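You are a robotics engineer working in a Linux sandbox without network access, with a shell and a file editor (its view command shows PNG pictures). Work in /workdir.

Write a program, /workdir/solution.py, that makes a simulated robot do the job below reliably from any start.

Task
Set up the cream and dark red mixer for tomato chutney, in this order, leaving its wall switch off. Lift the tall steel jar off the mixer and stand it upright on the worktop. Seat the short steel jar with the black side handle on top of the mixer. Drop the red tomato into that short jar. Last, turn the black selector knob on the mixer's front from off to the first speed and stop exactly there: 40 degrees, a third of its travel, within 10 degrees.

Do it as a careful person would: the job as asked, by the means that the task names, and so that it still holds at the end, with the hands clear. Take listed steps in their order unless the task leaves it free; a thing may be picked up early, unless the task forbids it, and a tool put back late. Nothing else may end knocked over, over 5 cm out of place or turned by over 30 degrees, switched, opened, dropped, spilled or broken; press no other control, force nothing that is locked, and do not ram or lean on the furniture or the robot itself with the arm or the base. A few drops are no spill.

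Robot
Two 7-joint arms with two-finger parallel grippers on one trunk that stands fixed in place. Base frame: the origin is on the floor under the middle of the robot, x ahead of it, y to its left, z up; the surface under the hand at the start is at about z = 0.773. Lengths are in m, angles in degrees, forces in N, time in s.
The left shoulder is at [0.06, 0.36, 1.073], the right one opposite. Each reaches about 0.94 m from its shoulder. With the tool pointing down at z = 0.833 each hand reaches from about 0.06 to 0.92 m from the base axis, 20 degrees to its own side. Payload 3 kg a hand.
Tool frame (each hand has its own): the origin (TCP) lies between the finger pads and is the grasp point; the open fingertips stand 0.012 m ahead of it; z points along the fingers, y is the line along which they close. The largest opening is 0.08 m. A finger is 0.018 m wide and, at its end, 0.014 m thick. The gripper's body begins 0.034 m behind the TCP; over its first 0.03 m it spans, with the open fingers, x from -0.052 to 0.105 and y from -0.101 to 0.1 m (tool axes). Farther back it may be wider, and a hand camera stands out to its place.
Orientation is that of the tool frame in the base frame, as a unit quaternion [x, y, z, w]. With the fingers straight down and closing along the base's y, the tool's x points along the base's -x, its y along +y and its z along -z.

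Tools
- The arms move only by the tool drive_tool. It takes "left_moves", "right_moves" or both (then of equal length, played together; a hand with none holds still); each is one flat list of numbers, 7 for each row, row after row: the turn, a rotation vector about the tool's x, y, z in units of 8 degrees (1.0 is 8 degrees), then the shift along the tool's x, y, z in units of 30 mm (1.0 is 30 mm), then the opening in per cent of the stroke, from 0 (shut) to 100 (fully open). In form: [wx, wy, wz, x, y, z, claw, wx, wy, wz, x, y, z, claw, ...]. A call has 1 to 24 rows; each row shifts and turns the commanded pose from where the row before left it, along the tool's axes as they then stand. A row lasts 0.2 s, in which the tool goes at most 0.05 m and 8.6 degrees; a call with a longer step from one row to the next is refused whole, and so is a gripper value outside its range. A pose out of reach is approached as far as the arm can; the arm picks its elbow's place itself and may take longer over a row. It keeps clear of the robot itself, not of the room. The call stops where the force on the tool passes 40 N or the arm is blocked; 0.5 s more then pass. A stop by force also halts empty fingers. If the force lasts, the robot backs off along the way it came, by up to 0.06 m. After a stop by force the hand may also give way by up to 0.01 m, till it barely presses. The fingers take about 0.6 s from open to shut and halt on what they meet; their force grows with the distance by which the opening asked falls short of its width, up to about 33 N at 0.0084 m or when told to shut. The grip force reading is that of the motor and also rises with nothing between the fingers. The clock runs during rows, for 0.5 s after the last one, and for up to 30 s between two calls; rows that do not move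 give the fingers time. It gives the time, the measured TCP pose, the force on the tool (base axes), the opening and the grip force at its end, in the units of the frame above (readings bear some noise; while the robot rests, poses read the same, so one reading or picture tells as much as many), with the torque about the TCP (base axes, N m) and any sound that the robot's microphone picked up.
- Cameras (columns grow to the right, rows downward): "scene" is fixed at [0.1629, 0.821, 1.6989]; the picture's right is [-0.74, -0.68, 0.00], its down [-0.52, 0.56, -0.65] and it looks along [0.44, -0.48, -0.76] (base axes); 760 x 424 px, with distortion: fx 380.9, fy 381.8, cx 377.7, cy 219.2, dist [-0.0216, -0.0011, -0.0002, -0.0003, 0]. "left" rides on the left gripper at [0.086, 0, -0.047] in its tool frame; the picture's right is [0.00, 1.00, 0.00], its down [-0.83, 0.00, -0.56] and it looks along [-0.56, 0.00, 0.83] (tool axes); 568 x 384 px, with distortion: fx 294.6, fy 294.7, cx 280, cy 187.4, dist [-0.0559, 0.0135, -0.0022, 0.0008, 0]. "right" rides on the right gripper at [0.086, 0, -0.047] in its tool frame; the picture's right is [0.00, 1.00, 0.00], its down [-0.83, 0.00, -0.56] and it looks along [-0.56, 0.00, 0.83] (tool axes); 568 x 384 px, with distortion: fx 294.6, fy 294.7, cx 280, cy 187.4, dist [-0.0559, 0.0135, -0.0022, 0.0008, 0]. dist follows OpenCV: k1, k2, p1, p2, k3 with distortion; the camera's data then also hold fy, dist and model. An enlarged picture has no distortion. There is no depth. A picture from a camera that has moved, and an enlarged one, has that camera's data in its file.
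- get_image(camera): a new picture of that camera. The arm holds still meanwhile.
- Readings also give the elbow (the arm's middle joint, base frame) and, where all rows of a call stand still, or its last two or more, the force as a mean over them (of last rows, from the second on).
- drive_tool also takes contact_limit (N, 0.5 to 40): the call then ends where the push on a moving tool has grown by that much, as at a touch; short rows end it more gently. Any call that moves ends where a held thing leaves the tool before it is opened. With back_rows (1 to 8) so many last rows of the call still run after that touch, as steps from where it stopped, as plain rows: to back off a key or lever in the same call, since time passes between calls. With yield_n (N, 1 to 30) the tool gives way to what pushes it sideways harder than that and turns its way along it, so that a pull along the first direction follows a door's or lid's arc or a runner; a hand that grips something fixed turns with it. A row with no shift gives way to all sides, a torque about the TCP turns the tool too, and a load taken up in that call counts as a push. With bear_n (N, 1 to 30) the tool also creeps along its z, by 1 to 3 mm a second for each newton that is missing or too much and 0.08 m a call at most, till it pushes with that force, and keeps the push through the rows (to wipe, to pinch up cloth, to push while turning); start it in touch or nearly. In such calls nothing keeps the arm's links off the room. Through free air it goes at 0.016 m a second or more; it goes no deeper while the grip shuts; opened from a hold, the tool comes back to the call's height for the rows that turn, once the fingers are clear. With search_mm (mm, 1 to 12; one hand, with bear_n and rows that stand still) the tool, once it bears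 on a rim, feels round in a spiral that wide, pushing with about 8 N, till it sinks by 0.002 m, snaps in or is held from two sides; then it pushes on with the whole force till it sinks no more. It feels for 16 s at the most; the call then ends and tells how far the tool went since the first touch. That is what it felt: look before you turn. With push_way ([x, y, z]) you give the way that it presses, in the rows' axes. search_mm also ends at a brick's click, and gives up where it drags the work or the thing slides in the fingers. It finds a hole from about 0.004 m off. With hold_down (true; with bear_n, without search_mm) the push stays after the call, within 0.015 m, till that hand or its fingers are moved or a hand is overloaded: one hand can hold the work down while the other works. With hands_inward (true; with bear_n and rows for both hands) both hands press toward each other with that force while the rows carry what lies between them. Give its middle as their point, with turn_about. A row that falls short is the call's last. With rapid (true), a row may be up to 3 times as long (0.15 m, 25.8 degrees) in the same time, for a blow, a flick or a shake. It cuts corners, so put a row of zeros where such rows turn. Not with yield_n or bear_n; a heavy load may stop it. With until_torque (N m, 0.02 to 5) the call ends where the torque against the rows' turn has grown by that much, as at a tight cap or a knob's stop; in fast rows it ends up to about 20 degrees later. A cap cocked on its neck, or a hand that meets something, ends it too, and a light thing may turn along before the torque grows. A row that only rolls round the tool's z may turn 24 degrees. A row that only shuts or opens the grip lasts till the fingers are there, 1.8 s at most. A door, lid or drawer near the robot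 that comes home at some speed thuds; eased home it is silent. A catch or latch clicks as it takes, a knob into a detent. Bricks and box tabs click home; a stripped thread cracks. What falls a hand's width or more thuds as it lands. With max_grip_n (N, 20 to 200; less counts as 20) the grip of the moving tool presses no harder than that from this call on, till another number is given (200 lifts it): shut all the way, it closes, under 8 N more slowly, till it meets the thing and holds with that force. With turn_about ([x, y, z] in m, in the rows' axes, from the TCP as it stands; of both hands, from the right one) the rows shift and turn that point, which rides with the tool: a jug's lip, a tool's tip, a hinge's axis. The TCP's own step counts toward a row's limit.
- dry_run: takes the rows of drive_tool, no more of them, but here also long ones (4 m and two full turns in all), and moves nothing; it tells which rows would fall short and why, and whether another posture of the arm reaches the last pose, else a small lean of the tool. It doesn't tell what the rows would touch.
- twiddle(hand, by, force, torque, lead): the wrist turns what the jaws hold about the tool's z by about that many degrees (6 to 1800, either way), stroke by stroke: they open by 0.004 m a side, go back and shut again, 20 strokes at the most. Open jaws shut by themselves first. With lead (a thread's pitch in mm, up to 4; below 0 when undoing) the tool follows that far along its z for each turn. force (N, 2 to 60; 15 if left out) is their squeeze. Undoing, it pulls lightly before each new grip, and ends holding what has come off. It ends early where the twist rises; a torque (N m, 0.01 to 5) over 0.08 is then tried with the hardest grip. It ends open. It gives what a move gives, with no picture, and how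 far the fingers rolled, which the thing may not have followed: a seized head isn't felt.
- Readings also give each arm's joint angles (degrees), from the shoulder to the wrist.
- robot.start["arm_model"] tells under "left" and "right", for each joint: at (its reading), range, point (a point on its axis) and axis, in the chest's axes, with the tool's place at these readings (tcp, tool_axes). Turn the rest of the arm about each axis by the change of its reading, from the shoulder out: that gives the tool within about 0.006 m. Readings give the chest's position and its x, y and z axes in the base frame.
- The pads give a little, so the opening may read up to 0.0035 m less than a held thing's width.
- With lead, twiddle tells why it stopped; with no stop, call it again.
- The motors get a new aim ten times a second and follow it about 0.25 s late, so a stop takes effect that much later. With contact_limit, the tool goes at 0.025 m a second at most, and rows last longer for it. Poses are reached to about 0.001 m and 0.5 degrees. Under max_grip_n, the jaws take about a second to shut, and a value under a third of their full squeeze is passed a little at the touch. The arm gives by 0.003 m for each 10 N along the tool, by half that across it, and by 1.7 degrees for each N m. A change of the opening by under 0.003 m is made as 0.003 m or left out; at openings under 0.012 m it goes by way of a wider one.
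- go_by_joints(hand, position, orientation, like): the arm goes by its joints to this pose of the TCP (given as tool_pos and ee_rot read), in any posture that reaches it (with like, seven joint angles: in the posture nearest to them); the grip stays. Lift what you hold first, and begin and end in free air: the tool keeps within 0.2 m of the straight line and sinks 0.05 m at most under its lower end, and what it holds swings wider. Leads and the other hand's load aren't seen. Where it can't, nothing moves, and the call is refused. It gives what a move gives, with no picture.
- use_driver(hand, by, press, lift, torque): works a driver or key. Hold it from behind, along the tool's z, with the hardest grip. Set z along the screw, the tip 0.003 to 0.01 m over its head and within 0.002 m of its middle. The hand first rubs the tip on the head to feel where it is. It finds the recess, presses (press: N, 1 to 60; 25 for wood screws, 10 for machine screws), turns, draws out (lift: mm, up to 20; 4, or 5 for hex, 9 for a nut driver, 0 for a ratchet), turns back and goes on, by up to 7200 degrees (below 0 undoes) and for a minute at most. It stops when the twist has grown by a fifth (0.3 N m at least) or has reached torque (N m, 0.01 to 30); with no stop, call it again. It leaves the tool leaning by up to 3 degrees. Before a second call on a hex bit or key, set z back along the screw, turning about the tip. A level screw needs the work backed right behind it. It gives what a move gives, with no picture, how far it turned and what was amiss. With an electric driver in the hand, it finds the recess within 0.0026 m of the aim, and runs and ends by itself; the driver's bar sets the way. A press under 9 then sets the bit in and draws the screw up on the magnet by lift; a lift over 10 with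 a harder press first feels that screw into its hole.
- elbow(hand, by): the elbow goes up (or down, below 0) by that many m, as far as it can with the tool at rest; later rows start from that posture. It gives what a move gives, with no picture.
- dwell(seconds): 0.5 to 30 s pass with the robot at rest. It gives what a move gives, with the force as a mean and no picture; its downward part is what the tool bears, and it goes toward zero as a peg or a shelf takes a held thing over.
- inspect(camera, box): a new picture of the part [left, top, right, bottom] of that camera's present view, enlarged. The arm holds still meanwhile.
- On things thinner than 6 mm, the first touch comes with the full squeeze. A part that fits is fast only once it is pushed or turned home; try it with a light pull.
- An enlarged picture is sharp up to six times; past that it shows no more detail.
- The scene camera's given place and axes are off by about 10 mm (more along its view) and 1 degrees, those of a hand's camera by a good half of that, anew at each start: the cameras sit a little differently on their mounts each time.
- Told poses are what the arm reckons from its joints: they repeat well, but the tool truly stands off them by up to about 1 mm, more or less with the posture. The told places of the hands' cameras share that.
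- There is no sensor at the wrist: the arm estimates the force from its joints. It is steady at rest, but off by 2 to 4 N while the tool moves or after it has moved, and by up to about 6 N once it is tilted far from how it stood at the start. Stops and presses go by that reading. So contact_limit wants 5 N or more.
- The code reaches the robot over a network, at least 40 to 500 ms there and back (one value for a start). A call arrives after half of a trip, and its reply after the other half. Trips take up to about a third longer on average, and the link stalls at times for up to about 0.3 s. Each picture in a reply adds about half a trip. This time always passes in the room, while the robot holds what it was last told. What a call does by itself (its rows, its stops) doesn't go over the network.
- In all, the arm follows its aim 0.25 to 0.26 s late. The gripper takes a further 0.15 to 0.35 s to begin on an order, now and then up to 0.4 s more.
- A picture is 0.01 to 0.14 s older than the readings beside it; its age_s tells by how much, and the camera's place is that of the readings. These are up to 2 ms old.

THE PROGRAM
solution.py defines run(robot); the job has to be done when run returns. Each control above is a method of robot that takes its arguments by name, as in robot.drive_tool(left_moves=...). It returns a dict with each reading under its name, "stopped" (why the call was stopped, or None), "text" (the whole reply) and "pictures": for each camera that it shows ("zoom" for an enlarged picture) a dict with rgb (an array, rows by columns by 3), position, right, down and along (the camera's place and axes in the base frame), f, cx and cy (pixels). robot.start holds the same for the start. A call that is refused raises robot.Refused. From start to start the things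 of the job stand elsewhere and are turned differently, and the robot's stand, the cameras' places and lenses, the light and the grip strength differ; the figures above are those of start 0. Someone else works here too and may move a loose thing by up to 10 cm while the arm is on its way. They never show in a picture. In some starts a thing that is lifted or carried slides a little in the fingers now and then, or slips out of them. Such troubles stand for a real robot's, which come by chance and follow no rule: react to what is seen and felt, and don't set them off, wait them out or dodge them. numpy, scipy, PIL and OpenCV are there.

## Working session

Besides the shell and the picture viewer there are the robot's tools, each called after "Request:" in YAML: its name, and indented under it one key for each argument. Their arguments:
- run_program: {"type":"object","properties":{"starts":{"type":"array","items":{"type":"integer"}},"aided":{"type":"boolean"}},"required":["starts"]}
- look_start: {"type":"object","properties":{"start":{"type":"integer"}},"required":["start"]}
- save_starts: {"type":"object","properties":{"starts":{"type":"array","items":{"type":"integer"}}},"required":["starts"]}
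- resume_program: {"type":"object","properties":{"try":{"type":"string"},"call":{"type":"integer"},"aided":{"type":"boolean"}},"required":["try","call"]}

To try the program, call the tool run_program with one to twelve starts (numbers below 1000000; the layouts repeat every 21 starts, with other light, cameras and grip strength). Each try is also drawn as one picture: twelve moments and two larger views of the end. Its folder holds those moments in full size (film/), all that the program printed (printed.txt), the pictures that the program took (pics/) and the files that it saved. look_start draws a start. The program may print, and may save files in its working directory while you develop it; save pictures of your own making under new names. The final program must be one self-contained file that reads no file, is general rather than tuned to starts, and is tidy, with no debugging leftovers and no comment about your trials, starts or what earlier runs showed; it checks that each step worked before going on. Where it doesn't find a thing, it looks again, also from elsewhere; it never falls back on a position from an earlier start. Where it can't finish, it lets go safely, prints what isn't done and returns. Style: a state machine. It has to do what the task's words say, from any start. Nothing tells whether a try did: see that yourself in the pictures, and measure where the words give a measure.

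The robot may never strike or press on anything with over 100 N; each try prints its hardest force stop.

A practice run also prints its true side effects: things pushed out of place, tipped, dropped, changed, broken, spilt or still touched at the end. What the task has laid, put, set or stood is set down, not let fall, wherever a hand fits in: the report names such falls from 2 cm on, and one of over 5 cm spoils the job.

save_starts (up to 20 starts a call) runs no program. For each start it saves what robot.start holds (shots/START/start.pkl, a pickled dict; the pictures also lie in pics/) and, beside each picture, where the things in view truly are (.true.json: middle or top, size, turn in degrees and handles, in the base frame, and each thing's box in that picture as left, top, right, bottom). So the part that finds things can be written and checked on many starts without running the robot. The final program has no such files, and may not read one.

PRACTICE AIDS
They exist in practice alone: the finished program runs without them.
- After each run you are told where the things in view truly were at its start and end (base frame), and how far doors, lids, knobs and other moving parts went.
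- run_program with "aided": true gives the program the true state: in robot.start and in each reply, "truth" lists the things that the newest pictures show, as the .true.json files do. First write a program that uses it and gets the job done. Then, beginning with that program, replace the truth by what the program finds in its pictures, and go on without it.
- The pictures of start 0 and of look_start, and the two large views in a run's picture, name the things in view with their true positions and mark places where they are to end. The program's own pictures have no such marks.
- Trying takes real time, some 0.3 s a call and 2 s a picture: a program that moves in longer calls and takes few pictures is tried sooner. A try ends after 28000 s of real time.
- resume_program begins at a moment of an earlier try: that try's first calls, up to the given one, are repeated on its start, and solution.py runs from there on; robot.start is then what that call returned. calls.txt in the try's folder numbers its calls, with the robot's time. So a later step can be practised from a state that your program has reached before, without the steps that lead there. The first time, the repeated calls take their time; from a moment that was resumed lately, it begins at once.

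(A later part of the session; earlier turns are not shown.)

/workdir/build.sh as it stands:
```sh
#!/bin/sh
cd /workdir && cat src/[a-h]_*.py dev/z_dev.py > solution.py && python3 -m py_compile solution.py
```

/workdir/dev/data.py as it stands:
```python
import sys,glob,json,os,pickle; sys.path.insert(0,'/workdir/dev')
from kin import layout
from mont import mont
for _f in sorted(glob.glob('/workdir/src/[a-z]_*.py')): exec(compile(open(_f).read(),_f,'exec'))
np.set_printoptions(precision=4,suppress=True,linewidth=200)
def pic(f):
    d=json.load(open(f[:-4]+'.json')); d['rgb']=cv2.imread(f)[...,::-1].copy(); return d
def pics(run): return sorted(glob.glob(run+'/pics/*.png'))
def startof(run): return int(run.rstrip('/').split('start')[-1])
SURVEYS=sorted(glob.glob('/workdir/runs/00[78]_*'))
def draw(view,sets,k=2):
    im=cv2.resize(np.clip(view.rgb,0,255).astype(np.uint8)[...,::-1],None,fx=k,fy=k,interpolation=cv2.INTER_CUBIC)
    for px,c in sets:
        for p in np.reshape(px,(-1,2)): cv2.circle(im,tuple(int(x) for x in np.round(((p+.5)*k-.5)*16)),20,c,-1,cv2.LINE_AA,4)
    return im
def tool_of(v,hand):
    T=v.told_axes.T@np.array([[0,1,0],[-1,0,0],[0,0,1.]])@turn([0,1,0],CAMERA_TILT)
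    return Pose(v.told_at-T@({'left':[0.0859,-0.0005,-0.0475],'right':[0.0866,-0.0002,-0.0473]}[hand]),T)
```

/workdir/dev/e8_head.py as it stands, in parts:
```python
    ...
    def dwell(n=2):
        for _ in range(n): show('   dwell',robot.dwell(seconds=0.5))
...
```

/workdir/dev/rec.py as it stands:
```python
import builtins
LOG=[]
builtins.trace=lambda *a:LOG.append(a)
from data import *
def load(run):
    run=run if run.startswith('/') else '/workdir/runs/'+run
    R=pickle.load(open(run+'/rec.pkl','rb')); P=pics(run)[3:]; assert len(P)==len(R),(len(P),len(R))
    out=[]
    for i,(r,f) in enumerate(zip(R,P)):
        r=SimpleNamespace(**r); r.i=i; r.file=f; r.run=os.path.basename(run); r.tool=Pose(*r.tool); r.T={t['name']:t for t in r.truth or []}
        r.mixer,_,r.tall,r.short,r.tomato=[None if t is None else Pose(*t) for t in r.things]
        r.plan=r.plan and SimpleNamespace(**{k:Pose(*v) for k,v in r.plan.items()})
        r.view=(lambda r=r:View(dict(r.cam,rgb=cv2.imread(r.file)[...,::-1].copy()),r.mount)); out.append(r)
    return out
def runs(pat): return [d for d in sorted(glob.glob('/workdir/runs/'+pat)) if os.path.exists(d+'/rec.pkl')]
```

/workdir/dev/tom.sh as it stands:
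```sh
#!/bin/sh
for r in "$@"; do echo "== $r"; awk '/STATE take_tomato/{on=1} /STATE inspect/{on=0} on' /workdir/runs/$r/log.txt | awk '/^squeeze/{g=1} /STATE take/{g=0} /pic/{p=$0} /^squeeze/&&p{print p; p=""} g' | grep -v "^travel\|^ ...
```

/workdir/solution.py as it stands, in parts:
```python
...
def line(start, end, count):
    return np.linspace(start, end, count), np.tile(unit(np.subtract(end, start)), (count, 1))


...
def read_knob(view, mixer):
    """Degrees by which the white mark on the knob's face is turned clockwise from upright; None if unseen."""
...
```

```bash
cd /workdir && ./build.sh && cat > dev/t_mark.py <<'EOF'
from rec import *
for d in runs('0[23]*'):
    try: R=load(d)
    except Exception as e: continue
    for r in R:
        if r.state=='turn_knob' and r.kind=='inspect':
            LOG.clear(); a=read_knob(r.view(),r.mixer)
            print(r.run,r.i,None if a is None else round(a,1),r.T.get('mixer speed knob',{}).get('now'),LOG[0][1:] if LOG else None)
EOF
cd dev && python t_mark.py | cut -c1-150; cd ..; grep -n "max_grip" runs/029_start4/solution.py runs/009_start4/solution.py runs/015_start0/solution.py| cut -c1-220; cat runs/029_start4/log.txt | cut -c1-250 | head -30
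```

```text
026_start1 61 -0.1 0.0 (858, array([0.0038, 0.0007, 0.    ]), array([ 0.    , -0.001 ,  0.0073]))
026_start1 63 39.3 39.5 (871, array([0.0038, 0.0008, 0.    ]), array([ 0.    , -0.0056,  0.0054]))
026_start15 51 0.1 0.0 (846, array([0.0039, 0.0007, 0.    ]), array([0.    , 0.0007, 0.0074]))
026_start15 53 40.6 40.3 (845, array([0.0038, 0.0007, 0.    ]), array([ 0.    , -0.0038,  0.0054]))
026_start4 76 -0.2 0.0 (949, array([0.0041, 0.0008, 0.    ]), array([0.    , 0.0001, 0.0069]))
026_start4 78 40.0 40.0 (927, array([0.004 , 0.0008, 0.    ]), array([ 0.    , -0.0039,  0.0053]))
031_start2 48 -0.3 0.0 (905, array([0.0039, 0.0008, 0.    ]), array([ 0.    , -0.0014,  0.0066]))
031_start2 50 39.4 40.0 (937, array([0.0039, 0.0008, 0.    ]), array([ 0.    , -0.0058,  0.0041]))
031_start3 68 -0.1 0.0 (845, array([0.0038, 0.0007, 0.    ]), array([ 0.    , -0.0016,  0.008 ]))
031_start3 70 40.3 40.6 (857, array([0.0038, 0.0008, 0.    ]), array([ 0.    , -0.0069,  0.0056]))
031_start5 57 -0.3 0.0 (885, array([0.0039, 0.0008, 0.    ]), array([ 0.    , -0.001 ,  0.0076]))
031_start5 59 39.4 40.4 (918, array([0.0039, 0.0008, 0.    ]), array([ 0.    , -0.0066,  0.0054]))
031_start6 48 -0.3 0.0 (957, array([0.0039, 0.0008, 0.    ]), array([ 0.    , -0.0009,  0.0076]))
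031_start6 50 40.4 40.7 (887, array([0.0039, 0.0008, 0.    ]), array([ 0.    , -0.0068,  0.0046]))
031_start7 68 -0.3 0.0 (883, array([0.0039, 0.0008, 0.    ]), array([ 0.    , -0.0008,  0.0073]))
031_start7 70 39.6 39.8 (883, array([0.0039, 0.0008, 0.    ]), array([ 0.    , -0.0053,  0.0051]))
031_start8 68 -0.0 0.0 (961, array([0.004 , 0.0008, 0.    ]), array([ 0.    , -0.0001,  0.0078]))
031_start8 70 39.9 40.1 (915, array([0.004 , 0.0008, 0.    ]), array([ 0.    , -0.0049,  0.0058]))
031_start9 74 -0.0 0.0 (858, array([0.0038, 0.0007, 0.    ]), array([0.    , 0.    , 0.0075]))
031_start9 76 40.2 40.3 (866, array([0.0038, 0.0008, 0.    ]), array([ 0.    , -0.0052,  0.0057]))
033_start10 48 -0.4 0.0 (950, array([0.0039, 0.0008, 0.    ]), array([0.    , 0.0009, 0.0075]))
033_start10 58 -0.3 0.0 (877, array([0.0039, 0.0008, 0.    ]), array([0.    , 0.0016, 0.0078]))
033_start10 68 -0.4 0.0 (941, array([0.0039, 0.0008, 0.    ]), array([0.    , 0.0009, 0.0077]))
033_start10 78 -0.2 0.0 (866, array([0.0038, 0.0007, 0.    ]), array([0.    , 0.0018, 0.0076]))
033_start10 88 -0.3 0.0 (911, array([0.004 , 0.0008, 0.    ]), array([0.    , 0.0006, 0.0076]))
033_start10 98 -0.0 0.0 (870, array([0.0039, 0.0007, 0.    ]), array([0.    , 0.0016, 0.0078]))
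033_start11 105 0.3 0.0 (885, array([0.0039, 0.0008, 0.    ]), array([ 0.    , -0.001 ,  0.0073]))
033_start11 107 40.5 40.6 (904, array([0.0039, 0.0008, 0.    ]), array([ 0.    , -0.0062,  0.0057]))
033_start12 57 -0.4 0.0 (846, array([0.0037, 0.0008, 0.    ]), array([0.    , 0.0009, 0.0084]))
033_start12 59 40.1 40.3 (848, array([0.0037, 0.0008, 0.    ]), array([ 0.    , -0.0052,  0.0063]))
033_start13 48 0.2 0.0 (904, array([0.0039, 0.0008, 0.    ]), array([ 0.    , -0.0014,  0.0074]))
033_start13 50 39.8 40.1 (921, array([0.0039, 0.0008, 0.    ]), array([ 0.    , -0.0058,  0.0048]))
033_start14 61 -0.3 0.0 (860, array([0.0038, 0.0008, 0.    ]), array([ 0.    , -0.0008,  0.0075]))
033_start14 63 39.7 40.0 (880, array([0.0038, 0.0008, 0.    ]), array([ 0.    , -0.0058,  0.0056]))
033_start16 54 -0.9 0.0 (915, array([0.004 , 0.0008, 0.    ]), array([ 0.    , -0.0001,  0.0072]))
033_start16 56 39.5 40.3 (979, array([0.0039, 0.0008, 0.    ]), array([ 0.    , -0.0055,  0.0046]))
033_start17 58 -0.6 0.0 (906, array([0.0039, 0.0008, 0.    ]), array([ 0.    , -0.0007,  0.0075]))
033_start17 60 39.7 39.9 (887, array([0.0039, 0.0008, 0.    ]), array([ 0.    , -0.0052,  0.0051]))
033_start9 48 -0.4 0.0 (873, array([0.0039, 0.0008, 0.    ]), array([0.    , 0.0004, 0.0074]))
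033_start9 50 39.9 40.0 (875, array([0.0038, 0.0008, 0.    ]), array([ 0.    , -0.0052,  0.0054]))
runs/029_start4/solution.py:24:    for w in (.034,.033,.032,.031,.030,.029,.028,.026): seq(w,max_grip_n=20)
runs/029_start4/solution.py:25:    seq(.035,.0319,.0288,.0257,.0288,.0319,max_grip_n=20)
runs/009_start4/solution.py:220:    b.go(h,(t+0.004*Z,None),step=0.02); b.pic(h); b.jaw(h,0,5,max_grip_n=20)
runs/015_start0/solution.py:212:        r=b.note(robot.drive_tool(right_moves=rows,max_grip_n=20)); print('ask %.4f'%w,r['time'],r['right_width'],r['right_grip_force'])
36.0:35.6/0 35.6/0 35.6/0
35.0:32.8/1 35.8/0 35.8/0
34.0:32.0/0 34.9/0 34.9/0!
33.0:32.9/0 32.9/0 32.9/0
32.0:32.0/0 32.0/0 32.0/0
31.0:31.7/17 31.7/17 31.7/17
30.0:31.7/17 31.7/17 31.7/17
29.0:31.7/17 31.7/17 31.7/16
28.0:31.7/26 31.7/26 31.7/26
26.0:31.3/43 31.3/43 31.3/43
36.0:36.4/0 36.4/0 36.4/0 | 32.9:32.4/0 32.4/0 32.4/0 | 29.8:31.7/17 31.7/17 31.7/17 | 26.7:31.5/34 31.5/34 31.5/34 | 29.8:31.7/22 31.7/22 31.7/22 | 32.9:32.6/0 32.6/0 32.6/0
35.0:34.6/0 34.6/0 34.6/0 | 31.9:32.0/2 32.0/2 32.0/2 | 28.8:31.7/20 31.7/20 31.7/20 | 25.7:31.3/42 31.3/43 31.3/42 | 28.8:31.7/22 31.7/22 31.7/23 | 31.9:32.0/2 32.0/1 32.0/1
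34.0:34.0/0 34.0/0 34.0/0 | 30.9:31.7/16 31.7/17 31.7/16 | 27.8:31.7/26 31.7/25 31.7/25 | 24.7:31.3/42 31.3/43 31.3/42 | 27.8:31.7/26 31.7/26 31.7/26 | 30.9:31.7/22 31.7/22 31.7/21
34.0:35.6/0 35.6/0 35.6/0
33.0:32.6/0 32.6/0 32.6/0
32.0:32.0/1 32.0/1 32.0/1
31.0:31.7/17 31.7/17 31.7/17
30.0:31.7/17 31.7/17 31.7/16
29.0:31.7/16 31.7/17 31.7/17
28.0:31.7/16 31.7/16 31.7/16
26.0:31.7/17 31.7/17 31.7/16
35.0:34.7/0 34.7/0 34.7/0 | 31.9:32.0/1 32.0/1 32.0/1 | 28.8:31.7/21 31.7/21 31.7/21 | 25.7:31.7/21 31.7/21 31.7/21 | 28.8:31.7/21 31.7/21 31.7/21 | 31.9:33.7/0 33.7/0 33.7/0
```

```bash
cd /workdir && ls -d runs/02[7-9]* runs/03[02]*; for r in runs/030* runs/032*; do echo == $r; sed -n '20,$p' $r/solution.py | cut -c1-200 | head -12; cut -c1-170 $r/log.txt | head -50; done
```

```text
runs/027_start4
runs/028_start4
runs/029_start4
runs/030_start4
runs/032_start4
== runs/030_start4
        robot.drive_tool(**{h+'_moves':[0,0,0,0,0,0,100*back/.08]*2})
    for w in (.050,.049,.048,.050,.049,.048,.051,.052,.053,.054,.055,.050,.047): seq(w)
50.0 (1.4s):51.7/7 51.7/7 51.7/8
49.0 (2.0s):50.8/11 50.8/12 50.8/12
48.0 (2.0s):50.0/15 50.0/14 50.0/14
50.0 (1.4s):51.7/7 51.7/7 51.7/7
49.0 (1.9s):50.8/11 50.8/11 50.8/12
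48.0 (2.0s):50.0/15 50.0/15 50.0/14
51.0 (1.4s):51.5/7 51.5/7 51.5/8
52.0 (1.2s):52.6/4 52.6/4 52.6/4
53.0 (1.2s):53.1/3 53.3/3 53.3/2
54.0 (1.2s):54.2/1 54.2/1 54.2/2
55.0 (1.0s):55.1/0 55.1/0 55.1/0
50.0 (1.4s):51.7/7 51.7/8 51.7/7
47.0 (1.9s):49.0/17 48.8/16 48.8/16
== runs/032_start4
        robot.drive_tool(**{h+'_moves':[0,0,0,0,0,0,100*back/.08]*2})
    def quick(w,n,back=0.08,**k):
        t0=robot.drive_tool(**{h+'_moves':[0,0,0,0,0,0,100*back/.08]*2})['time']
        r=robot.drive_tool(**{h+'_moves':[0,0,0,0,0,0,100*w/.08]*n},**k); d=robot.dwell(seconds=0.5)
        a,b=('%.1f/%.0f'%(1000*r[h+'_width'],r[h+'_grip_force']) for r in (r,d))
        odd=abs(r[h+'_width']-d[h+'_width'])>0.0004 or abs(r[h+'_grip_force']-d[h+'_grip_force'])>2
        return '%.1fs '%(r['time']-t0)+('<'+a+'> ' if odd else '')+b+('!' if r['stopped'] else '')
    print('free', ' | '.join(quick(.06,2) for _ in range(14)),file=log)
    for w in (.048,.0485,.049,.0495,.050,.0505,.051,.0515,.052,.0525,.053):
        print(w, ' | '.join(quick(w,2) for _ in range(7)),file=log)
free 1.4s 59.9/0 | 1.4s 59.9/0 | 1.4s 59.9/0 | 1.5s 59.9/0 | 1.4s 59.9/0 | 1.4s 59.9/0 | 1.4s 59.9/0 | 1.4s 59.9/0 | 1.4s 59.9/0 | 1.5s 59.9/0 | 1.4s 59.9/0 | 1.4s 59.9/0
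0.048 2.1s 50.2/15 | 1.9s 50.0/14 | 2.0s 50.0/15 | 2.1s 50.0/15 | 1.9s 50.0/14 | 1.9s 50.0/14 | 2.2s 50.0/14
0.0485 1.9s 50.6/12 | 2.3s 50.2/10 | 1.9s 50.0/11 | 1.9s 50.0/11 | 1.9s 50.0/12 | 1.9s 50.0/11 | 1.9s 50.0/12
0.049 1.9s 50.2/10 | 1.9s 50.4/10 | 1.9s 50.4/10 | 2.2s 50.4/10 | 2.1s 50.4/10 | 1.9s 50.4/11 | 2.0s 50.4/10
0.0495 1.5s <45.0/21> 49.5/0! | 1.5s 49.7/0 | 1.4s 49.7/0 | 1.4s 49.7/0 | 1.5s 49.7/0 | 1.4s 49.7/0 | 1.4s 49.7/0
0.05 1.5s 49.7/0 | 1.4s 49.7/0 | 1.4s 49.7/0 | 1.9s 49.7/0 | 1.4s 49.7/0 | 1.4s 49.7/0 | 1.4s 49.7/0
0.0505 1.4s 50.6/0 | 1.2s 50.6/0 | 1.4s 50.6/0 | 1.4s 50.6/0 | 1.4s 50.6/0 | 1.4s 50.6/0 | 1.4s 50.6/0
0.051 1.4s 50.6/0 | 1.4s 50.6/0 | 1.4s 50.6/0 | 1.4s 50.6/0 | 1.4s 50.6/0 | 1.5s 50.6/0 | 1.4s 50.6/0
0.0515 1.4s 51.7/0 | 1.4s 51.7/0 | 1.4s 51.7/0 | 1.4s 51.7/0 | 1.5s 51.7/0 | 1.4s 51.7/0 | 1.4s 51.7/0
0.052 1.4s 51.7/0 | 1.2s 51.7/0 | 1.6s 51.7/0 | 1.4s 51.7/0 | 1.4s 51.7/0 | 1.4s 51.7/0 | 1.5s 51.7/0
0.0525 1.4s 52.6/0 | 1.4s 52.6/0 | 1.4s 52.6/0 | 1.4s 52.6/0 | 1.4s 52.6/0 | 1.9s 52.6/0 | 1.4s 52.6/0
0.053 1.4s 52.6/0 | 1.4s 52.6/0 | 1.4s 52.6/0 | 1.4s 52.6/0 | 1.4s 52.6/0 | 1.4s 52.6/0 | 1.4s 52.6/0
```

```bash
cd /workdir && dev/tom.sh 033_start17 033_start12 033_start14 | cut -c1-110 | grep -v "^squeeze" | head -70
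```

```text
== 033_start17
  pic 38  [('ripe tomato', [0.496, -0.208, 0.802], 49.0, 22, None, [0.768, 0.837])]
  t 247.8 [0.4976, -0.2076, 0.8046] F [0.7, 0.2, -1.1] w 0.054 g 0.0 
  t 250.7 [0.4976, -0.2076, 0.8046] F [0.4, 0.0, -0.8] w 0.0528 g 0.1 
  t 253.7 [0.4976, -0.2076, 0.8046] F [0.4, 0.1, -1.0] w 0.052 g 0.0 
  t 256.7 [0.4976, -0.2076, 0.8046] F [0.5, 0.0, -1.0] w 0.0512 g 0.0 
  t 259.8 [0.4976, -0.2076, 0.8046] F [0.4, -0.1, -1.2] w 0.0504 g 1.1 
  t 263.0 [0.4976, -0.2076, 0.8046] F [0.4, 0.2, -1.0] w 0.0496 g 1.2 ['stopped in row 2: the held thing left 
  t 266.0 [0.4975, -0.2076, 0.8046] F [0.3, 0.0, -0.8] w 0.0492 g 1.8 
  t 269.5 [0.4975, -0.2076, 0.8046] F [0.0, 0.4, -0.4] w 0.0436 g 17.7 ['stopped in row 2: the held thing left
  t 271.3 [0.4973, -0.2076, 0.8344] F [-0.3, 1.2, -0.6] w 0.0476 g 0.1 
SETBACK the load was lost
STATE recover
  pic 48  [('ripe tomato', [0.497, -0.208, 0.802], 49.0, 22, None, [0.768, 0.837])]
  t 339.6 [0.4976, -0.2071, 0.8056] F [-0.1, 1.2, -0.8] w 0.0536 g 0.0 
  t 342.6 [0.4976, -0.2071, 0.8056] F [-0.1, 1.4, -0.9] w 0.0528 g 0.1 
  t 345.8 [0.4976, -0.2071, 0.8056] F [0.0, 1.4, -0.8] w 0.0516 g 0.2 
  t 349.0 [0.4976, -0.2071, 0.8056] F [0.0, 1.3, -0.5] w 0.0516 g 0.1 
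  t 352.1 [0.4976, -0.2071, 0.8056] F [-0.1, 1.3, -0.7] w 0.0508 g 0.0 
  t 355.2 [0.4976, -0.2071, 0.8056] F [0.1, 1.3, -0.6] w 0.0496 g 0.1 
  t 358.2 [0.4976, -0.2071, 0.8056] F [0.1, 1.4, -0.8] w 0.0488 g 0.1 
  t 361.4 [0.4976, -0.2071, 0.8056] F [-0.1, 1.5, -0.6] w 0.0476 g 0.0 
  t 364.7 [0.4976, -0.2071, 0.8056] F [0.0, 1.1, -0.8] w 0.0476 g 0.1 
  t 368.0 [0.4975, -0.2071, 0.8056] F [-0.2, 1.6, -0.6] w 0.0452 g 3.5 
  t 369.9 [0.4974, -0.2079, 0.8352] F [0.0, 0.4, -1.8] w 0.0452 g 3.6 
  t 373.6 [0.4979, -0.2068, 1.1092] F [1.0, 0.6, -0.8] w 0.0452 g 3.9 
STATE drop_tomato
  t 378.7 [0.8529, -0.0631, 1.1084] F [-0.4, 2.8, 1.0] w 0.0452 g 4.5 
  t 383.6 [0.8531, -0.0629, 1.0437] F [-0.1, 2.9, 1.3] w 0.0452 g 3.8 
  t 385.3 [0.8531, -0.063, 1.0438] F [0.1, 2.7, 1.9] w 0.0552 g 0.1 
  t 387.5 [0.8531, -0.0631, 1.0741] F [-0.1, 2.9, 1.6] w 0.0552 g 0.0 
  t 388.9 [0.8528, -0.0631, 1.1245] F [-0.2, 2.4, 1.5] w 0.0552 g 0.0 
== 033_start12
  pic 47  [('ripe tomato', [0.472, -0.138, 0.795], 94.0, 22, None, [0.761, 0.829])]
  t 288.1 [0.4732, -0.1383, 0.7968] F [-0.2, 0.9, 0.5] w 0.0534 g 0.1 
  t 291.2 [0.4732, -0.1383, 0.7968] F [-0.2, 1.1, 0.5] w 0.0525 g 0.2 
  t 294.4 [0.4732, -0.1383, 0.7968] F [-0.2, 0.9, 0.4] w 0.0525 g 0.1 
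  t 297.3 [0.4732, -0.1384, 0.7968] F [-0.2, 0.8, 0.6] w 0.0502 g 3.1 
  t 299.0 [0.4733, -0.1391, 0.8261] F [0.8, 1.9, -2.9] w 0.0502 g 4.0 
  t 302.8 [0.4721, -0.1393, 1.1006] F [0.5, 2.0, -1.8] w 0.0502 g 3.0 
STATE drop_tomato
  t 308.2 [0.8946, -0.1237, 1.0997] F [0.8, 0.5, -0.4] w 0.0502 g 3.7 
  t 313.3 [0.8947, -0.1232, 1.0398] F [1.8, 2.3, 0.5] w 0.0502 g 2.6 ["stopped in row 21: the force on the too
  t 314.2 [0.8947, -0.1233, 1.043] F [1.1, 1.5, -0.1] w 0.0502 g 3.3 
  t 315.4 [0.8946, -0.1229, 1.0396] F [3.4, 2.4, 4.0] w 0.0502 g 3.1 
  t 317.0 [0.895, -0.1238, 1.0414] F [2.8, 2.2, 4.3] w 0.0583 g 0.1 
  t 319.2 [0.8943, -0.1233, 1.0676] F [0.1, 3.8, 0.6] w 0.0603 g 0.0 
  t 320.6 [0.8945, -0.1233, 1.1179] F [0.5, 1.6, -0.1] w 0.0603 g 0.1 
== 033_start14
  pic 51  [('ripe tomato', [0.391, 0.169, 0.787], 42.0, 22, None, [0.753, 0.822])]
  t 315.9 [0.3899, 0.1692, 0.7901] F [-2.2, -1.6, 0.0] w 0.0539 g 0.0 
  t 318.8 [0.3899, 0.1692, 0.7901] F [-2.5, -1.7, 0.0] w 0.0529 g 0.0 
  t 321.8 [0.39, 0.1692, 0.7901] F [-2.4, -1.7, 0.1] w 0.0519 g 0.3 
  t 324.8 [0.39, 0.1692, 0.7901] F [-2.4, -1.7, -0.1] w 0.051 g 0.5 
  t 327.7 [0.39, 0.1691, 0.7901] F [-2.4, -1.6, 0.0] w 0.051 g 0.1 
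  t 330.9 [0.3901, 0.1692, 0.7901] F [-2.3, -1.6, -0.2] w 0.0484 g 3.7 
  t 332.6 [0.3897, 0.1684, 0.8198] F [-1.6, -1.7, -1.0] w 0.0484 g 3.8 
  t 336.2 [0.3897, 0.1702, 1.0939] F [-1.0, -2.6, -0.4] w 0.0484 g 4.2 
STATE drop_tomato
  t 339.9 [0.5986, 0.0016, 1.0936] F [-0.1, -1.8, 1.1] w 0.0484 g 4.6 
  t 343.6 [0.8079, -0.1691, 1.0938] F [0.0, -2.3, -0.2] w 0.0484 g 4.3 
  t 348.5 [0.8084, -0.1688, 1.028] F [1.9, -1.6, 0.6] w 0.0484 g 4.4 
  t 350.0 [0.8084, -0.1688, 1.0281] F [1.9, -1.5, 1.4] w 0.0585 g 0.1 
  t 352.1 [0.8079, -0.1689, 1.0582] F [-0.7, -1.4, 1.0] w 0.0585 g 0.1 
  t 353.3 [0.8078, -0.1691, 1.1082] F [0.0, -1.1, 2.1] w 0.0585 g 0.1 
```

```bash
cd /workdir && for r in 033_start17 033_start11 033_start12 033_start14; do echo $r; grep -n "68.125" runs/$r/calls.txt | cut -c1-160 | head -2; done; grep -B3 -A2 -m1 "68.125" runs/033_start17/calls.txt | cut -c1-200;  sed -n '20,$p' runs/029_start4/solution.py | cut -c1-200; for r in runs/027* runs/028*; do echo == $r; sed -n '11,$p' $r/solution.py | cut -c1-200 | head -12; cut -c1-120 $r/log.txt | head -40; done
```

```text
033_start17
033_start11
033_start12
033_start14
    for w in (.036,.035,.034,.033,.032,.031,.030,.029,.028,.026): seq(w)
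    seq(.036,.0329,.0298,.0267,.0298,.0329)
    seq(.035,.0319,.0288,.0257,.0288,.0319)
    seq(.034,.0309,.0278,.0247,.0278,.0309)
    for w in (.034,.033,.032,.031,.030,.029,.028,.026): seq(w,max_grip_n=20)
    seq(.035,.0319,.0288,.0257,.0288,.0319,max_grip_n=20)
== runs/027_start4
    r=robot.dry_run(right_moves=[0,0,0,0,0,0,70]); print(r['text'], list(r), file=log)
    jaw(.0532,2); dwell()
    jaw(.0501,2); dwell(4)
    jaw(.0501,1); dwell(2)
    jaw(.047,1); dwell(4)
    jaw(.06,1); dwell(1); robot.dwell(seconds=20)
    for w in (.0563,.0532,.0501,.047): jaw(w,1); dwell(2)
    jaw(.07,1)
    robot.drive_tool(right_moves=[0,0,1,0,0,0,100]*8)
    for w in (.0563,.0532,.0501,.047): jaw(w,1); dwell(2)
every row is in reach ['stopped', 'text', 'every row is in reach', 'truth', 'pictures']
ask 0.0532 x2 263.4 0.0536 2.9 ["right joints allow a turn about the tool's z of: [160.0, -250.0]"]
   dwell 264.5 0.0536 2.6 
   dwell 265.6 0.0536 2.7 
ask 0.0501 x2 267.4 0.0482 32.1 ["right joints allow a turn about the tool's z of: [160.0, -250.0]"]
   dwell 268.5 0.0502 2.0 
   dwell 269.6 0.0502 2.0 
   dwell 270.7 0.0502 1.8 
   dwell 271.8 0.0502 2.0 
ask 0.0501 x1 272.6 0.0502 1.6 ["right joints allow a turn about the tool's z of: [160.0, -250.0]"]
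   dwell 273.7 0.0502 1.9 
   dwell 274.8 0.0502 1.6 
ask 0.0470 x1 276.6 0.0436 25.4 ["right joints allow a turn about the tool's z of: [160.0, -250.0]", 'stopped in row 1 (
   dwell 277.7 0.047 1.0 
   dwell 278.8 0.047 0.7 
   dwell 279.9 0.047 0.9 
   dwell 281.1 0.047 0.9 
ask 0.0600 x1 282.1 0.0599 0.0 ["right joints allow a turn about the tool's z of: [160.0, -250.0]"]
   dwell 283.2 0.0599 0.1 
ask 0.0563 x1 305.1 0.056 0.1 ["right joints allow a turn about the tool's z of: [160.0, -250.0]"]
   dwell 306.2 0.056 0.0 
   dwell 307.3 0.056 0.0 
ask 0.0532 x1 308.6 0.0529 0.1 ["right joints allow a turn about the tool's z of: [160.0, -250.0]"]
   dwell 309.8 0.0529 0.0 
   dwell 310.9 0.0529 0.1 
ask 0.0501 x1 312.2 0.0499 0.1 ["right joints allow a turn about the tool's z of: [160.0, -250.0]"]
   dwell 313.3 0.0499 0.0 
   dwell 314.4 0.0499 0.1 
ask 0.0470 x1 315.7 0.0472 0.8 ["right joints allow a turn about the tool's z of: [160.0, -250.0]"]
   dwell 316.8 0.0472 1.1 
   dwell 317.9 0.0472 0.8 
ask 0.0700 x1 319.1 0.07 0.0 ["right joints allow a turn about the tool's z of: [160.0, -250.0]"]
ask 0.0563 x1 322.6 0.0571 1.1 ["right joints allow a turn about the tool's z of: [90.0, -310.0]"]
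   dwell 323.7 0.0571 0.9 
   dwell 324.8 0.0571 0.9 
ask 0.0532 x1 326.1 0.0529 0.1 ["right joints allow a turn about the tool's z of: [90.0, -310.0]"]
   dwell 327.2 0.0529 0.1 
   dwell 328.3 0.0529 0.1 
ask 0.0501 x1 329.6 0.0499 0.0 ["right joints allow a turn about the tool's z of: [90.0, -310.0]"]
   dwell 330.7 0.0499 0.0 
== runs/028_start4
        for _ in range(n): show('   dwell',robot.dwell(seconds=0.5))
    jaw(.0532,2); dwell(1)
    jaw(.0501,1,0.0003); dwell(2)
    jaw(.0501,3,0.0001); dwell(1)
    jaw(.047,1,-0.0003); dwell(2)
    jaw(.047,3,-0.0001); dwell(1)
    jaw(.056,1,0.0003); dwell(1)
    jaw(.0501,1,-0.0003); dwell(2)
ask 0.0532 x2 dz 0 263.3 0.0536 2.9 
   dwell 264.4 0.0536 2.6 
ask 0.0501 x1 dz 0.0003 266.1 0.0497 0.0 ['stopped in row 1 (right hand): the held thing left the tool; the comma']
   dwell 267.2 0.0499 0.2 
   dwell 268.3 0.0499 0.4 
ask 0.0501 x3 dz 0.0001 269.6 0.0499 0.9 
   dwell 270.7 0.0499 0.5 
ask 0.0470 x1 dz -0.0003 271.7 0.0473 6.7 
   dwell 272.8 0.0473 6.8 
   dwell 273.9 0.0473 7.4 
ask 0.0470 x3 dz -0.0001 275.1 0.0473 7.3 
   dwell 276.2 0.0473 6.5 
ask 0.0560 x1 dz 0.0003 277.4 0.0563 0.2 
   dwell 278.5 0.0563 0.0 
ask 0.0501 x1 dz -0.0003 279.8 0.0504 0.0 
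   dwell 280.9 0.0504 0.0 
   dwell 282.0 0.0504 0.0 
```

```bash
cd /workdir && sed -n 1,3p runs/033_start17/calls.txt | cut -c1-200; for r in 033_start17 033_start11 033_start12 033_start14 033_start13 033_start9; do t=$(grep -B3 -m1 "^squeeze" runs/$r/log.txt | grep drive | awk '{print $4}' | tr '\n' ' '); echo $r $t;  for x in $t; do grep " $x" runs/$r/calls.txt | cut -c1-100; done; grep -B3 -m1 "^squeeze" runs/$r/log.txt | cut -c1-100; done
```

```text
1 0.2 s get_image
2 0.6 s get_image
3 3.6 s go_by_joints
033_start17 243.0 244.6
112 243.0 s drive_tool
113 244.6 s drive_tool
  drive r t 243.0 [0.4976, -0.2076, 0.8046] F [0.5, 0.2, -1.1] w 0.072 g 0.0 q [24, 21, -2, 135, -26
    off [ 1.2  0.9 -0.5] [-0.1  0.2  0. ]
  drive r t 244.6 [0.4976, -0.2076, 0.8046] F [0.6, 0.1, -1.1] w 0.054 g 0.2 q [24, 21, -2, 135, -26
squeeze 0.0545 0.054 0.2
033_start11 463.6 465.1
267 463.6 s drive_tool
268 465.1 s drive_tool
tomato off by [ 0.0001 -0.0001  0.0006] [ 0.0004 -0.0001  0.0002]
  drive r t 463.6 [0.3851, -0.2732, 0.7871] F [0.5, -0.7, 2.2] w 0.0719 g 0.1 q [13, 10, 2, 160, -2,
  drive r t 465.1 [0.385, -0.2732, 0.7872] F [0.5, -0.9, 2.1] w 0.0551 g 0.0 q [13, 10, 2, 160, -2, 
squeeze 0.0545 0.0551 0.0
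033_start12 283.4 284.9
137 283.4 s drive_tool
138 284.9 s drive_tool
tomato off by [ 0.0012 -0.0003  0.0009] [ 0.     -0.0002 -0.0001]
  drive r t 283.4 [0.4732, -0.1384, 0.7967] F [-0.2, 0.9, 0.5] w 0.0716 g 0.1 q [26, 21, 2, 136, 8, 
  drive r t 284.9 [0.4732, -0.1383, 0.7968] F [-0.2, 0.9, 0.6] w 0.0545 g 0.0 q [26, 21, 2, 136, 8, 
squeeze 0.0545 0.0545 0.0
033_start14 311.4 312.9
159 311.4 s drive_tool
160 312.9 s drive_tool
tomato off by [ 0.0001 -0.0002  0.0005] [ 0.0001 -0.     -0.    ]
  drive r t 311.4 [0.39, 0.1692, 0.79] F [-2.4, -1.6, 0.0] w 0.072 g 0.1 q [60, 51, 2, 81, -15, 76, 
  drive r t 312.9 [0.3899, 0.1692, 0.7901] F [-2.5, -1.8, -0.1] w 0.0549 g 0.0 q [60, 51, 2, 81, -15
squeeze 0.0545 0.0549 0.0
033_start13 227.6 229.1
111 227.6 s drive_tool
112 229.1 s drive_tool
tomato off by [-0.0002 -0.0003  0.0006] [-0.     -0.0002 -0.0001]
  drive r t 227.6 [0.4388, -0.3023, 0.8039] F [-0.5, 1.1, 0.1] w 0.072 g 0.1 q [12, 18, 1, 139, -17,
  drive r t 229.1 [0.4389, -0.3023, 0.804] F [-0.4, 1.1, 0.2] w 0.055 g 0.1 q [12, 18, 1, 139, -17, 
squeeze 0.0545 0.055 0.1
033_start9 224.3 225.6
113 224.3 s drive_tool
114 225.6 s drive_tool
tomato off by [-0.0002  0.0003  0.0002] [-0.0002  0.0003 -0.    ]
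  drive l t 224.3 [0.3966, 0.3049, 0.8041] F [-3.0, 0.6, -2.8] w 0.0717 g 0.1 q [1, 13, 3, 147, 16, 
  drive l t 225.6 [0.3966, 0.3049, 0.8043] F [-3.0, 0.1, -2.3] w 0.0549 g 1.0 q [1, 13, 3, 147, 16, 
squeeze 0.0545 0.0549 1.0
```

```bash
cd /workdir && cat > dev/e9_head.py <<'EOF'
import numpy as np, time
def run(robot):
    log=open('log.txt','w',buffering=1); h=min(('left','right'),key=lambda h:robot.start[h+'_tool_pos'][2]); sg=[1]
    def f(r): return '%.1f/%.1f'%(1000*r[h+'_width'],r[h+'_grip_force'])+('!' if r['stopped'] else '')
    def jaw(w,n=2,wait=True,**k):
        sg[0]*=-1
        return robot.drive_tool(**{h+'_moves':[0,0,0,0,0,0 if wait else 0.01*sg[0],100*w/80]*n},**k)
    def trial(a,b,n=2,wait=True,dw=1,**k):
        r0=jaw(a,3); r=jaw(b,n,wait,**k)
        return '%s>%.1f (%.1fs) '%(f(r0),b,r['time']-r0['time'])+' '.join([f(r)]+[f(robot.dwell(seconds=0.5)) for _ in range(dw)])
    def out(*a): print(*a,file=log)
EOF
(cat dev/e9_head.py; cat <<'EOF'
    for b in np.arange(70,46,-0.8): out(trial(72,b,1,False,2),' | ',trial(72,b,2,True,1))
EOF
) > solution.py
```

```text
(no output)
```

Request:
run_program:
  starts: [17]
  aided: true

```text
start 17: the program ran to its end; ended at 306 s after 210 calls; force stops 0; side effects: none; picture: runs/034_start17/film.png
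truly, at the start (base frame, m): tall mixer jar middle [0.873, -0.059, 1.029], turned 7.0 degrees; main worktop top [0.559, 0.711, 0.784], turned 7.0 degrees; small mixer jar middle [0.439, 0.075, 0.837], turned -15.0 degrees; ripe tomato middle [0.496, -0.208, 0.802], turned 49.0 degrees; mixer speed knob middle [0.738, -0.074, 0.852], turned to 0.0 degrees (shut 0.0, open 120.0); pressure cooker lid middle [0.633, -0.435, 1.08], turned 157.0 degrees; pressure cooker middle [0.644, -0.44, 0.981], turned 157.0 degrees; tall mixer jar lid middle [0.849, -0.062, 1.136], turned 7.0 degrees; puri press lid middle [0.614, 0.387, 0.908], turned to 110.0 degrees (shut 0.0, open 110.0); kadhi ladle middle [0.921, 0.39, 1.259], turned -83.0 degrees
truly, at the end (base frame, m): tall mixer jar middle [0.873, -0.059, 1.029], turned 7.0 degrees; main worktop top [0.559, 0.711, 0.784], turned 7.0 degrees; small mixer jar middle [0.439, 0.075, 0.837], turned -15.0 degrees; ripe tomato middle [0.496, -0.208, 0.802], turned 49.0 degrees; mixer speed knob middle [0.738, -0.074, 0.852], turned to 0.0 degrees (shut 0.0, open 120.0); pressure cooker lid middle [0.633, -0.435, 1.08], turned 157.0 degrees; pressure cooker middle [0.644, -0.44, 0.981], turned 157.0 degrees; tall mixer jar lid middle [0.849, -0.062, 1.136], turned 7.0 degrees; puri press lid middle [0.614, 0.387, 0.908], turned to 110.0 degrees (shut 0.0, open 110.0); kadhi ladle middle [0.921, 0.39, 1.259], turned -83.0 degrees
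truly, parts that move: mixer speed knob turns from 0 (shut) to 120 (open) degrees: 0 at the start, 0 to 0 on the way, 0 at the end; puri press lid turns from 0 (shut) to 110 (open) degrees: 110 at the start, 110 to 110 on the way, 110 at the end
```

```bash
cd /workdir && cat runs/034*/log.txt
```

```text
72.0/0.0>70.0 (1.4s) 68.8/0.1 68.8/0.1 68.8/0.0  |  72.0/0.1>70.0 (1.8s) 68.8/0.0 68.8/0.1
72.0/0.1>69.2 (1.5s) 68.8/0.0 68.8/0.0 68.8/0.1  |  72.0/0.1>69.2 (1.8s) 68.8/0.0 68.8/0.0
72.0/0.0>68.4 (1.5s) 68.0/0.0 68.0/0.2 68.0/0.0  |  72.0/0.1>68.4 (1.2s) 68.0/0.1 68.0/0.2
72.0/0.0>67.6 (1.4s) 68.0/0.2 68.0/0.1 68.0/0.2  |  72.0/0.1>67.6 (1.5s) 68.0/0.0 68.0/0.0
72.0/0.0>66.8 (1.4s) 67.2/0.0 67.2/0.1 67.2/0.0  |  72.0/0.0>66.8 (1.6s) 67.2/0.0 67.2/0.0
72.0/0.1>66.0 (1.3s) 66.0/0.0 66.0/0.1 66.0/0.0  |  72.0/0.1>66.0 (1.4s) 66.0/0.1 66.0/0.0
72.0/0.0>65.2 (1.4s) 64.8/0.1 64.8/0.0 64.8/0.1  |  72.0/0.0>65.2 (1.7s) 64.8/0.0 64.8/0.0
72.0/0.1>64.4 (1.2s) 64.0/0.0 64.0/0.0 64.0/0.1  |  72.0/0.0>64.4 (1.5s) 64.0/0.1 64.0/0.2
72.0/0.2>63.6 (1.4s) 64.0/0.1 64.0/0.1 64.0/0.0  |  72.0/0.1>63.6 (1.6s) 64.0/0.1 64.0/0.1
72.0/0.0>62.8 (1.4s) 63.2/0.0 63.2/0.1 63.2/0.1  |  72.0/0.1>62.8 (1.6s) 63.2/0.1 63.2/0.1
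72.0/0.1>62.0 (1.4s) 62.0/0.1 62.0/0.1 62.0/0.1  |  72.0/0.1>62.0 (1.6s) 62.0/0.0 62.0/0.1
72.0/0.1>61.2 (1.2s) 60.8/0.2 60.8/0.0 60.8/0.1  |  72.0/0.0>61.2 (1.4s) 60.8/0.1 60.8/0.1
72.0/0.1>60.4 (1.6s) 60.0/0.1 60.0/0.1 60.0/0.1  |  72.0/0.1>60.4 (1.6s) 60.0/0.1 60.0/0.2
72.0/0.1>59.6 (1.2s) 60.0/0.1 60.0/0.0 60.0/0.0  |  72.0/0.0>59.6 (1.4s) 60.0/0.0 60.0/0.0
72.0/0.0>58.8 (1.4s) 59.2/0.1 59.2/0.1 59.2/0.0  |  72.0/0.1>58.8 (1.6s) 59.2/0.0 59.2/0.1
72.0/0.0>58.0 (1.2s) 58.0/0.0 58.0/0.1 58.0/0.1  |  72.0/0.0>58.0 (1.5s) 58.0/0.2 58.0/0.2
72.0/0.1>57.2 (1.3s) 56.8/0.1 56.8/0.0 56.8/0.1  |  72.0/0.0>57.2 (1.7s) 56.8/0.0 56.8/0.0
72.0/0.0>56.4 (1.4s) 56.0/0.0 56.0/0.1 56.0/0.0  |  72.0/0.1>56.4 (1.7s) 56.0/0.1 56.0/0.0
72.0/0.1>55.6 (1.6s) 56.0/0.1 56.0/0.0 56.0/0.1  |  72.0/0.1>55.6 (1.6s) 56.0/0.0 56.0/0.0
72.0/0.1>54.8 (1.4s) 55.2/0.1 55.2/0.0 55.2/0.1  |  72.0/0.0>54.8 (1.6s) 55.2/0.0 55.2/0.1
72.0/0.0>54.0 (1.4s) 54.0/0.0 54.0/0.2 54.0/0.1  |  72.0/0.1>54.0 (1.6s) 54.0/0.1 54.0/0.1
72.0/0.1>53.2 (1.4s) 52.8/0.1 52.8/0.1 52.8/0.2  |  72.0/0.1>53.2 (1.6s) 52.8/0.1 52.8/0.1
72.0/0.0>52.4 (1.4s) 52.0/0.2 52.0/0.1 52.0/0.0  |  72.0/0.0>52.4 (1.4s) 52.0/0.0 52.0/0.1
72.0/0.1>51.6 (1.4s) 52.0/0.1 52.0/0.1 52.0/0.1  |  72.0/0.0>51.6 (1.6s) 52.0/0.1 52.0/0.1
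72.0/0.0>50.8 (1.4s) 51.2/0.0 51.2/0.1 51.2/0.0  |  72.0/0.1>50.8 (1.6s) 51.2/0.1 51.2/0.1
72.0/0.1>50.0 (1.2s) 50.0/0.0 50.0/0.1 50.0/0.1  |  72.0/0.1>50.0 (1.6s) 50.0/0.1 50.0/0.0
72.0/0.1>49.2 (1.4s) 48.8/0.0 48.8/0.1 48.8/0.0  |  72.0/0.1>49.2 (1.6s) 48.8/0.1 48.8/0.0
72.0/0.0>48.4 (1.4s) 48.0/0.0 48.0/0.0 48.0/0.0  |  72.0/0.1>48.4 (1.6s) 48.0/0.0 48.0/0.1
72.0/0.0>47.6 (1.3s) 48.0/0.0 48.0/0.1 48.0/0.1  |  72.0/0.1>47.6 (1.6s) 48.0/0.1 48.0/0.0
72.0/0.0>46.8 (1.4s) 47.2/0.0 47.2/0.0 47.2/0.1  |  72.0/0.1>46.8 (1.6s) 47.2/0.0 47.2/0.1
```

```bash
cd /workdir && (cat dev/e9_head.py; cat <<'EOF'
    def roll(d): robot.drive_tool(**{h+'_moves':[0,0,0,0,0,0,100]+[0,0,d/40,0,0,0,100]*5},contact_limit=8)
    out('short steps')
    for b in (52,51,50,49,48,47,46): out(trial(55,b,1,True,1))
    roll(30); out('nowait')
    for b in (52,51,50,49,48,47,46): out(trial(72,b,1,False,2))
    roll(-30); roll(-30); out('cap')
    for b in (52,51,50,49,48,47,46): out(trial(72,b,1,True,1,max_grip_n=20))
EOF
) > solution.py
```

```text
(no output)
```

Request:
resume_program:
  try: "033_start17"
  call: 112
  aided: true

```text
start 17: the program ran to its end; ended at 356 s after 73 calls; force stops 0; side effects: ripe tomato is still touched; picture: runs/035_start17/film.png
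truly, at the start (base frame, m): tall mixer jar middle [0.873, -0.059, 1.029], turned 7.0 degrees; main worktop top [0.559, 0.711, 0.784], turned 7.0 degrees; small mixer jar middle [0.439, 0.075, 0.837], turned -15.0 degrees; ripe tomato middle [0.496, -0.208, 0.802], turned 49.0 degrees; mixer speed knob middle [0.738, -0.074, 0.852], turned to 0.0 degrees (shut 0.0, open 120.0); pressure cooker lid middle [0.633, -0.435, 1.08], turned 157.0 degrees; pressure cooker middle [0.644, -0.44, 0.981], turned 157.0 degrees; tall mixer jar lid middle [0.849, -0.062, 1.136], turned 7.0 degrees; puri press lid middle [0.614, 0.387, 0.908], turned to 110.0 degrees (shut 0.0, open 110.0); kadhi ladle middle [0.921, 0.39, 1.259], turned -83.0 degrees
truly, at the end (base frame, m): tall mixer jar middle [0.349, 0.216, 0.869], turned 50.0 degrees; main worktop top [0.559, 0.711, 0.784], turned 7.0 degrees; small mixer jar middle [0.85, -0.089, 0.997], turned -93.0 degrees; ripe tomato middle [0.498, -0.208, 0.802], turned 49.0 degrees; mixer speed knob middle [0.738, -0.074, 0.852], turned to 0.0 degrees (shut 0.0, open 120.0); top ladle drawer middle [0.469, -0.105, 0.63], slid to 0.0 (shut 0.0, open 0.43); pressure cooker middle [0.644, -0.44, 0.981], turned 157.0 degrees; mixer grinder middle [0.849, -0.062, 0.875], turned -83.0 degrees; pressure cooker lid middle [0.633, -0.435, 1.08], turned 157.0 degrees; tall mixer jar lid middle [0.333, 0.197, 0.976], turned 50.0 degrees; middle ladle drawer middle [0.384, -0.115, 0.421], slid to 0.0823 (shut 0.0, open 0.43); peppercorn cup middle [0.78, 0.112, 0.822], turned 12.0 degrees
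truly, parts that move: mixer speed knob turns from 0 (shut) to 120 (open) degrees: 0 at the start, 0 to 0 on the way, 0 at the end; puri press lid turns from 0 (shut) to 110 (open) degrees: 110 at the start, 110 to 110 on the way, 110 at the end; mixer wall switch turns from -11 (shut) to 11 (open) degrees: -11 at the start, -11 to -11 on the way, -11 at the end; top ladle drawer slides from 0 (shut) to 430 (open) mm: 0 at the start, 0 to 0 on the way, 0 at the end; coconut scraper crank turns from 0 (shut) to 360 (open) degrees: -0.4 at the start, -0.4 to -0.4 on the way, -0.4 at the end; large burner knob turns from 0 (shut) to 160 (open) degrees: 0 at the start, 0 to 0 on the way, 0 at the end; middle ladle drawer slides from 0 (shut) to 430 (open) mm: 82.3 at the start, 82.3 to 82.3 on the way, 82.3 at the end
```

```bash
cd /workdir && cat runs/035*/log.txt
```

```text
short steps
55.2/0.1>52.0 (1.5s) 52.0/0.1 52.0/0.1
55.2/0.0>51.0 (1.2s) 51.2/0.1 51.2/0.1
55.2/0.1>50.0 (1.2s) 50.4/1.4 50.4/0.7
55.2/0.0>49.0 (1.4s) 44.4/17.0! 49.6/0.0
55.6/0.1>48.0 (1.2s) 48.4/0.0 48.4/0.1
55.6/0.1>47.0 (1.6s) 46.0/3.5 46.0/3.8
55.2/0.0>46.0 (1.4s) 46.8/2.6 46.8/1.9
nowait
71.6/0.1>52.0 (1.3s) 51.6/0.0 51.6/0.0 51.6/0.0
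71.6/0.1>51.0 (1.4s) 50.8/0.1 50.8/0.1 50.8/0.0
71.6/0.3>50.0 (1.4s) 49.6/0.4 49.6/0.3 49.6/0.5
71.6/0.1>49.0 (1.4s) 49.2/1.0 49.2/1.4 49.2/0.9
71.6/0.1>48.0 (1.4s) 48.4/1.8 48.4/2.7 48.4/2.3
72.0/0.1>47.0 (1.4s) 48.0/3.4 48.0/3.5 48.0/2.8
71.6/0.1>46.0 (1.6s) 47.2/5.1 47.2/6.0 47.2/5.2
cap
72.0/0.0>52.0 (1.6s) 54.0/0.0 51.2/0.1
72.0/0.0>51.0 (1.8s) 51.2/0.2 51.2/0.0
72.0/0.1>50.0 (1.9s) 50.0/0.1 50.0/0.1
72.0/0.0>49.0 (2.0s) 48.8/0.1 48.8/0.1
72.0/0.1>48.0 (1.9s) 48.0/0.8 48.0/0.6
72.0/0.0>47.0 (2.3s) 46.4/4.2! 46.4/3.6
72.4/0.1>46.0 (2.2s) 46.4/3.8 46.4/3.3
```

```bash
cd /workdir && (cat dev/e9_head.py; cat <<'EOF'
    def rows(*rs,**k): return robot.drive_tool(**{h+'_moves':[x for wz,dz,w in rs for x in (0,0,wz/8,0,0,dz/30,w/0.8)]},**k)
    a=robot.dwell(seconds=0.5); b=robot.dwell(seconds=0.5); out('dwell',b['time']-a['time'])
    for trial_no in range(5):
        dz=(0,1.5)[trial_no%2]; line=[]
        for b in np.arange(54,40,-1.0):
            r0=rows((0,-dz,80),(0,0,80),(0,0,80)); r=rows((0,dz,b)); r2=rows((0,-0.5,b),(0,0,b),(0,0.5,b),(0,0,b))
            if max(r[h+'_grip_force'],r2[h+'_grip_force'])>0.5 or r2['stopped']: line.append('%g(%.1fs) %s %s'%(b,r['time']-r0['time'],f(r),f(r2)))
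            if r2[h+'_grip_force']>7: break
        out(dz,' | '.join(line))
        rows(*[(7,0,b)]*5); rows((0,0,80),(0,0,80)); rows(*[(-7,0,80)]*5)
EOF
) > solution.py
```

```text
(no output)
```

Request:
resume_program:
  try: "033_start17"
  call: 112

```text
start 17: the program ran to its end; ended at 459 s after 137 calls; force stops 0; side effects: none; picture: runs/036_start17/film.png
truly, at the start (base frame, m): tall mixer jar middle [0.873, -0.059, 1.029], turned 7.0 degrees; main worktop top [0.559, 0.711, 0.784], turned 7.0 degrees; small mixer jar middle [0.439, 0.075, 0.837], turned -15.0 degrees; ripe tomato middle [0.496, -0.208, 0.802], turned 49.0 degrees; mixer speed knob middle [0.738, -0.074, 0.852], turned to 0.0 degrees (shut 0.0, open 120.0); pressure cooker lid middle [0.633, -0.435, 1.08], turned 157.0 degrees; pressure cooker middle [0.644, -0.44, 0.981], turned 157.0 degrees; tall mixer jar lid middle [0.849, -0.062, 1.136], turned 7.0 degrees; puri press lid middle [0.614, 0.387, 0.908], turned to 110.0 degrees (shut 0.0, open 110.0); kadhi ladle middle [0.921, 0.39, 1.259], turned -83.0 degrees
truly, at the end (base frame, m): tall mixer jar middle [0.349, 0.216, 0.869], turned 50.0 degrees; main worktop top [0.559, 0.711, 0.784], turned 7.0 degrees; small mixer jar middle [0.85, -0.089, 0.997], turned -93.0 degrees; ripe tomato middle [0.492, -0.221, 0.802], turned -109.0 degrees; mixer speed knob middle [0.738, -0.074, 0.852], turned to 0.0 degrees (shut 0.0, open 120.0); top ladle drawer middle [0.469, -0.105, 0.63], slid to 0.0 (shut 0.0, open 0.43); pressure cooker middle [0.644, -0.44, 0.981], turned 157.0 degrees; mixer grinder middle [0.849, -0.062, 0.875], turned -83.0 degrees; pressure cooker lid middle [0.633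, -0.435, 1.08], turned 157.0 degrees; tall mixer jar lid middle [0.333, 0.197, 0.976], turned 50.0 degrees; middle ladle drawer middle [0.384, -0.115, 0.421], slid to 0.0823 (shut 0.0, open 0.43); peppercorn cup middle [0.78, 0.112, 0.822], turned 12.0 degrees
truly, parts that move: mixer speed knob turns from 0 (shut) to 120 (open) degrees: 0 at the start, 0 to 0 on the way, 0 at the end; puri press lid turns from 0 (shut) to 110 (open) degrees: 110 at the start, 110 to 110 on the way, 110 at the end; top ladle drawer slides from 0 (shut) to 430 (open) mm: 0 at the start, 0 to 0 on the way, 0 at the end; middle ladle drawer slides from 0 (shut) to 430 (open) mm: 82.3 at the start, 82.3 to 82.3 on the way, 82.3 at the end
```

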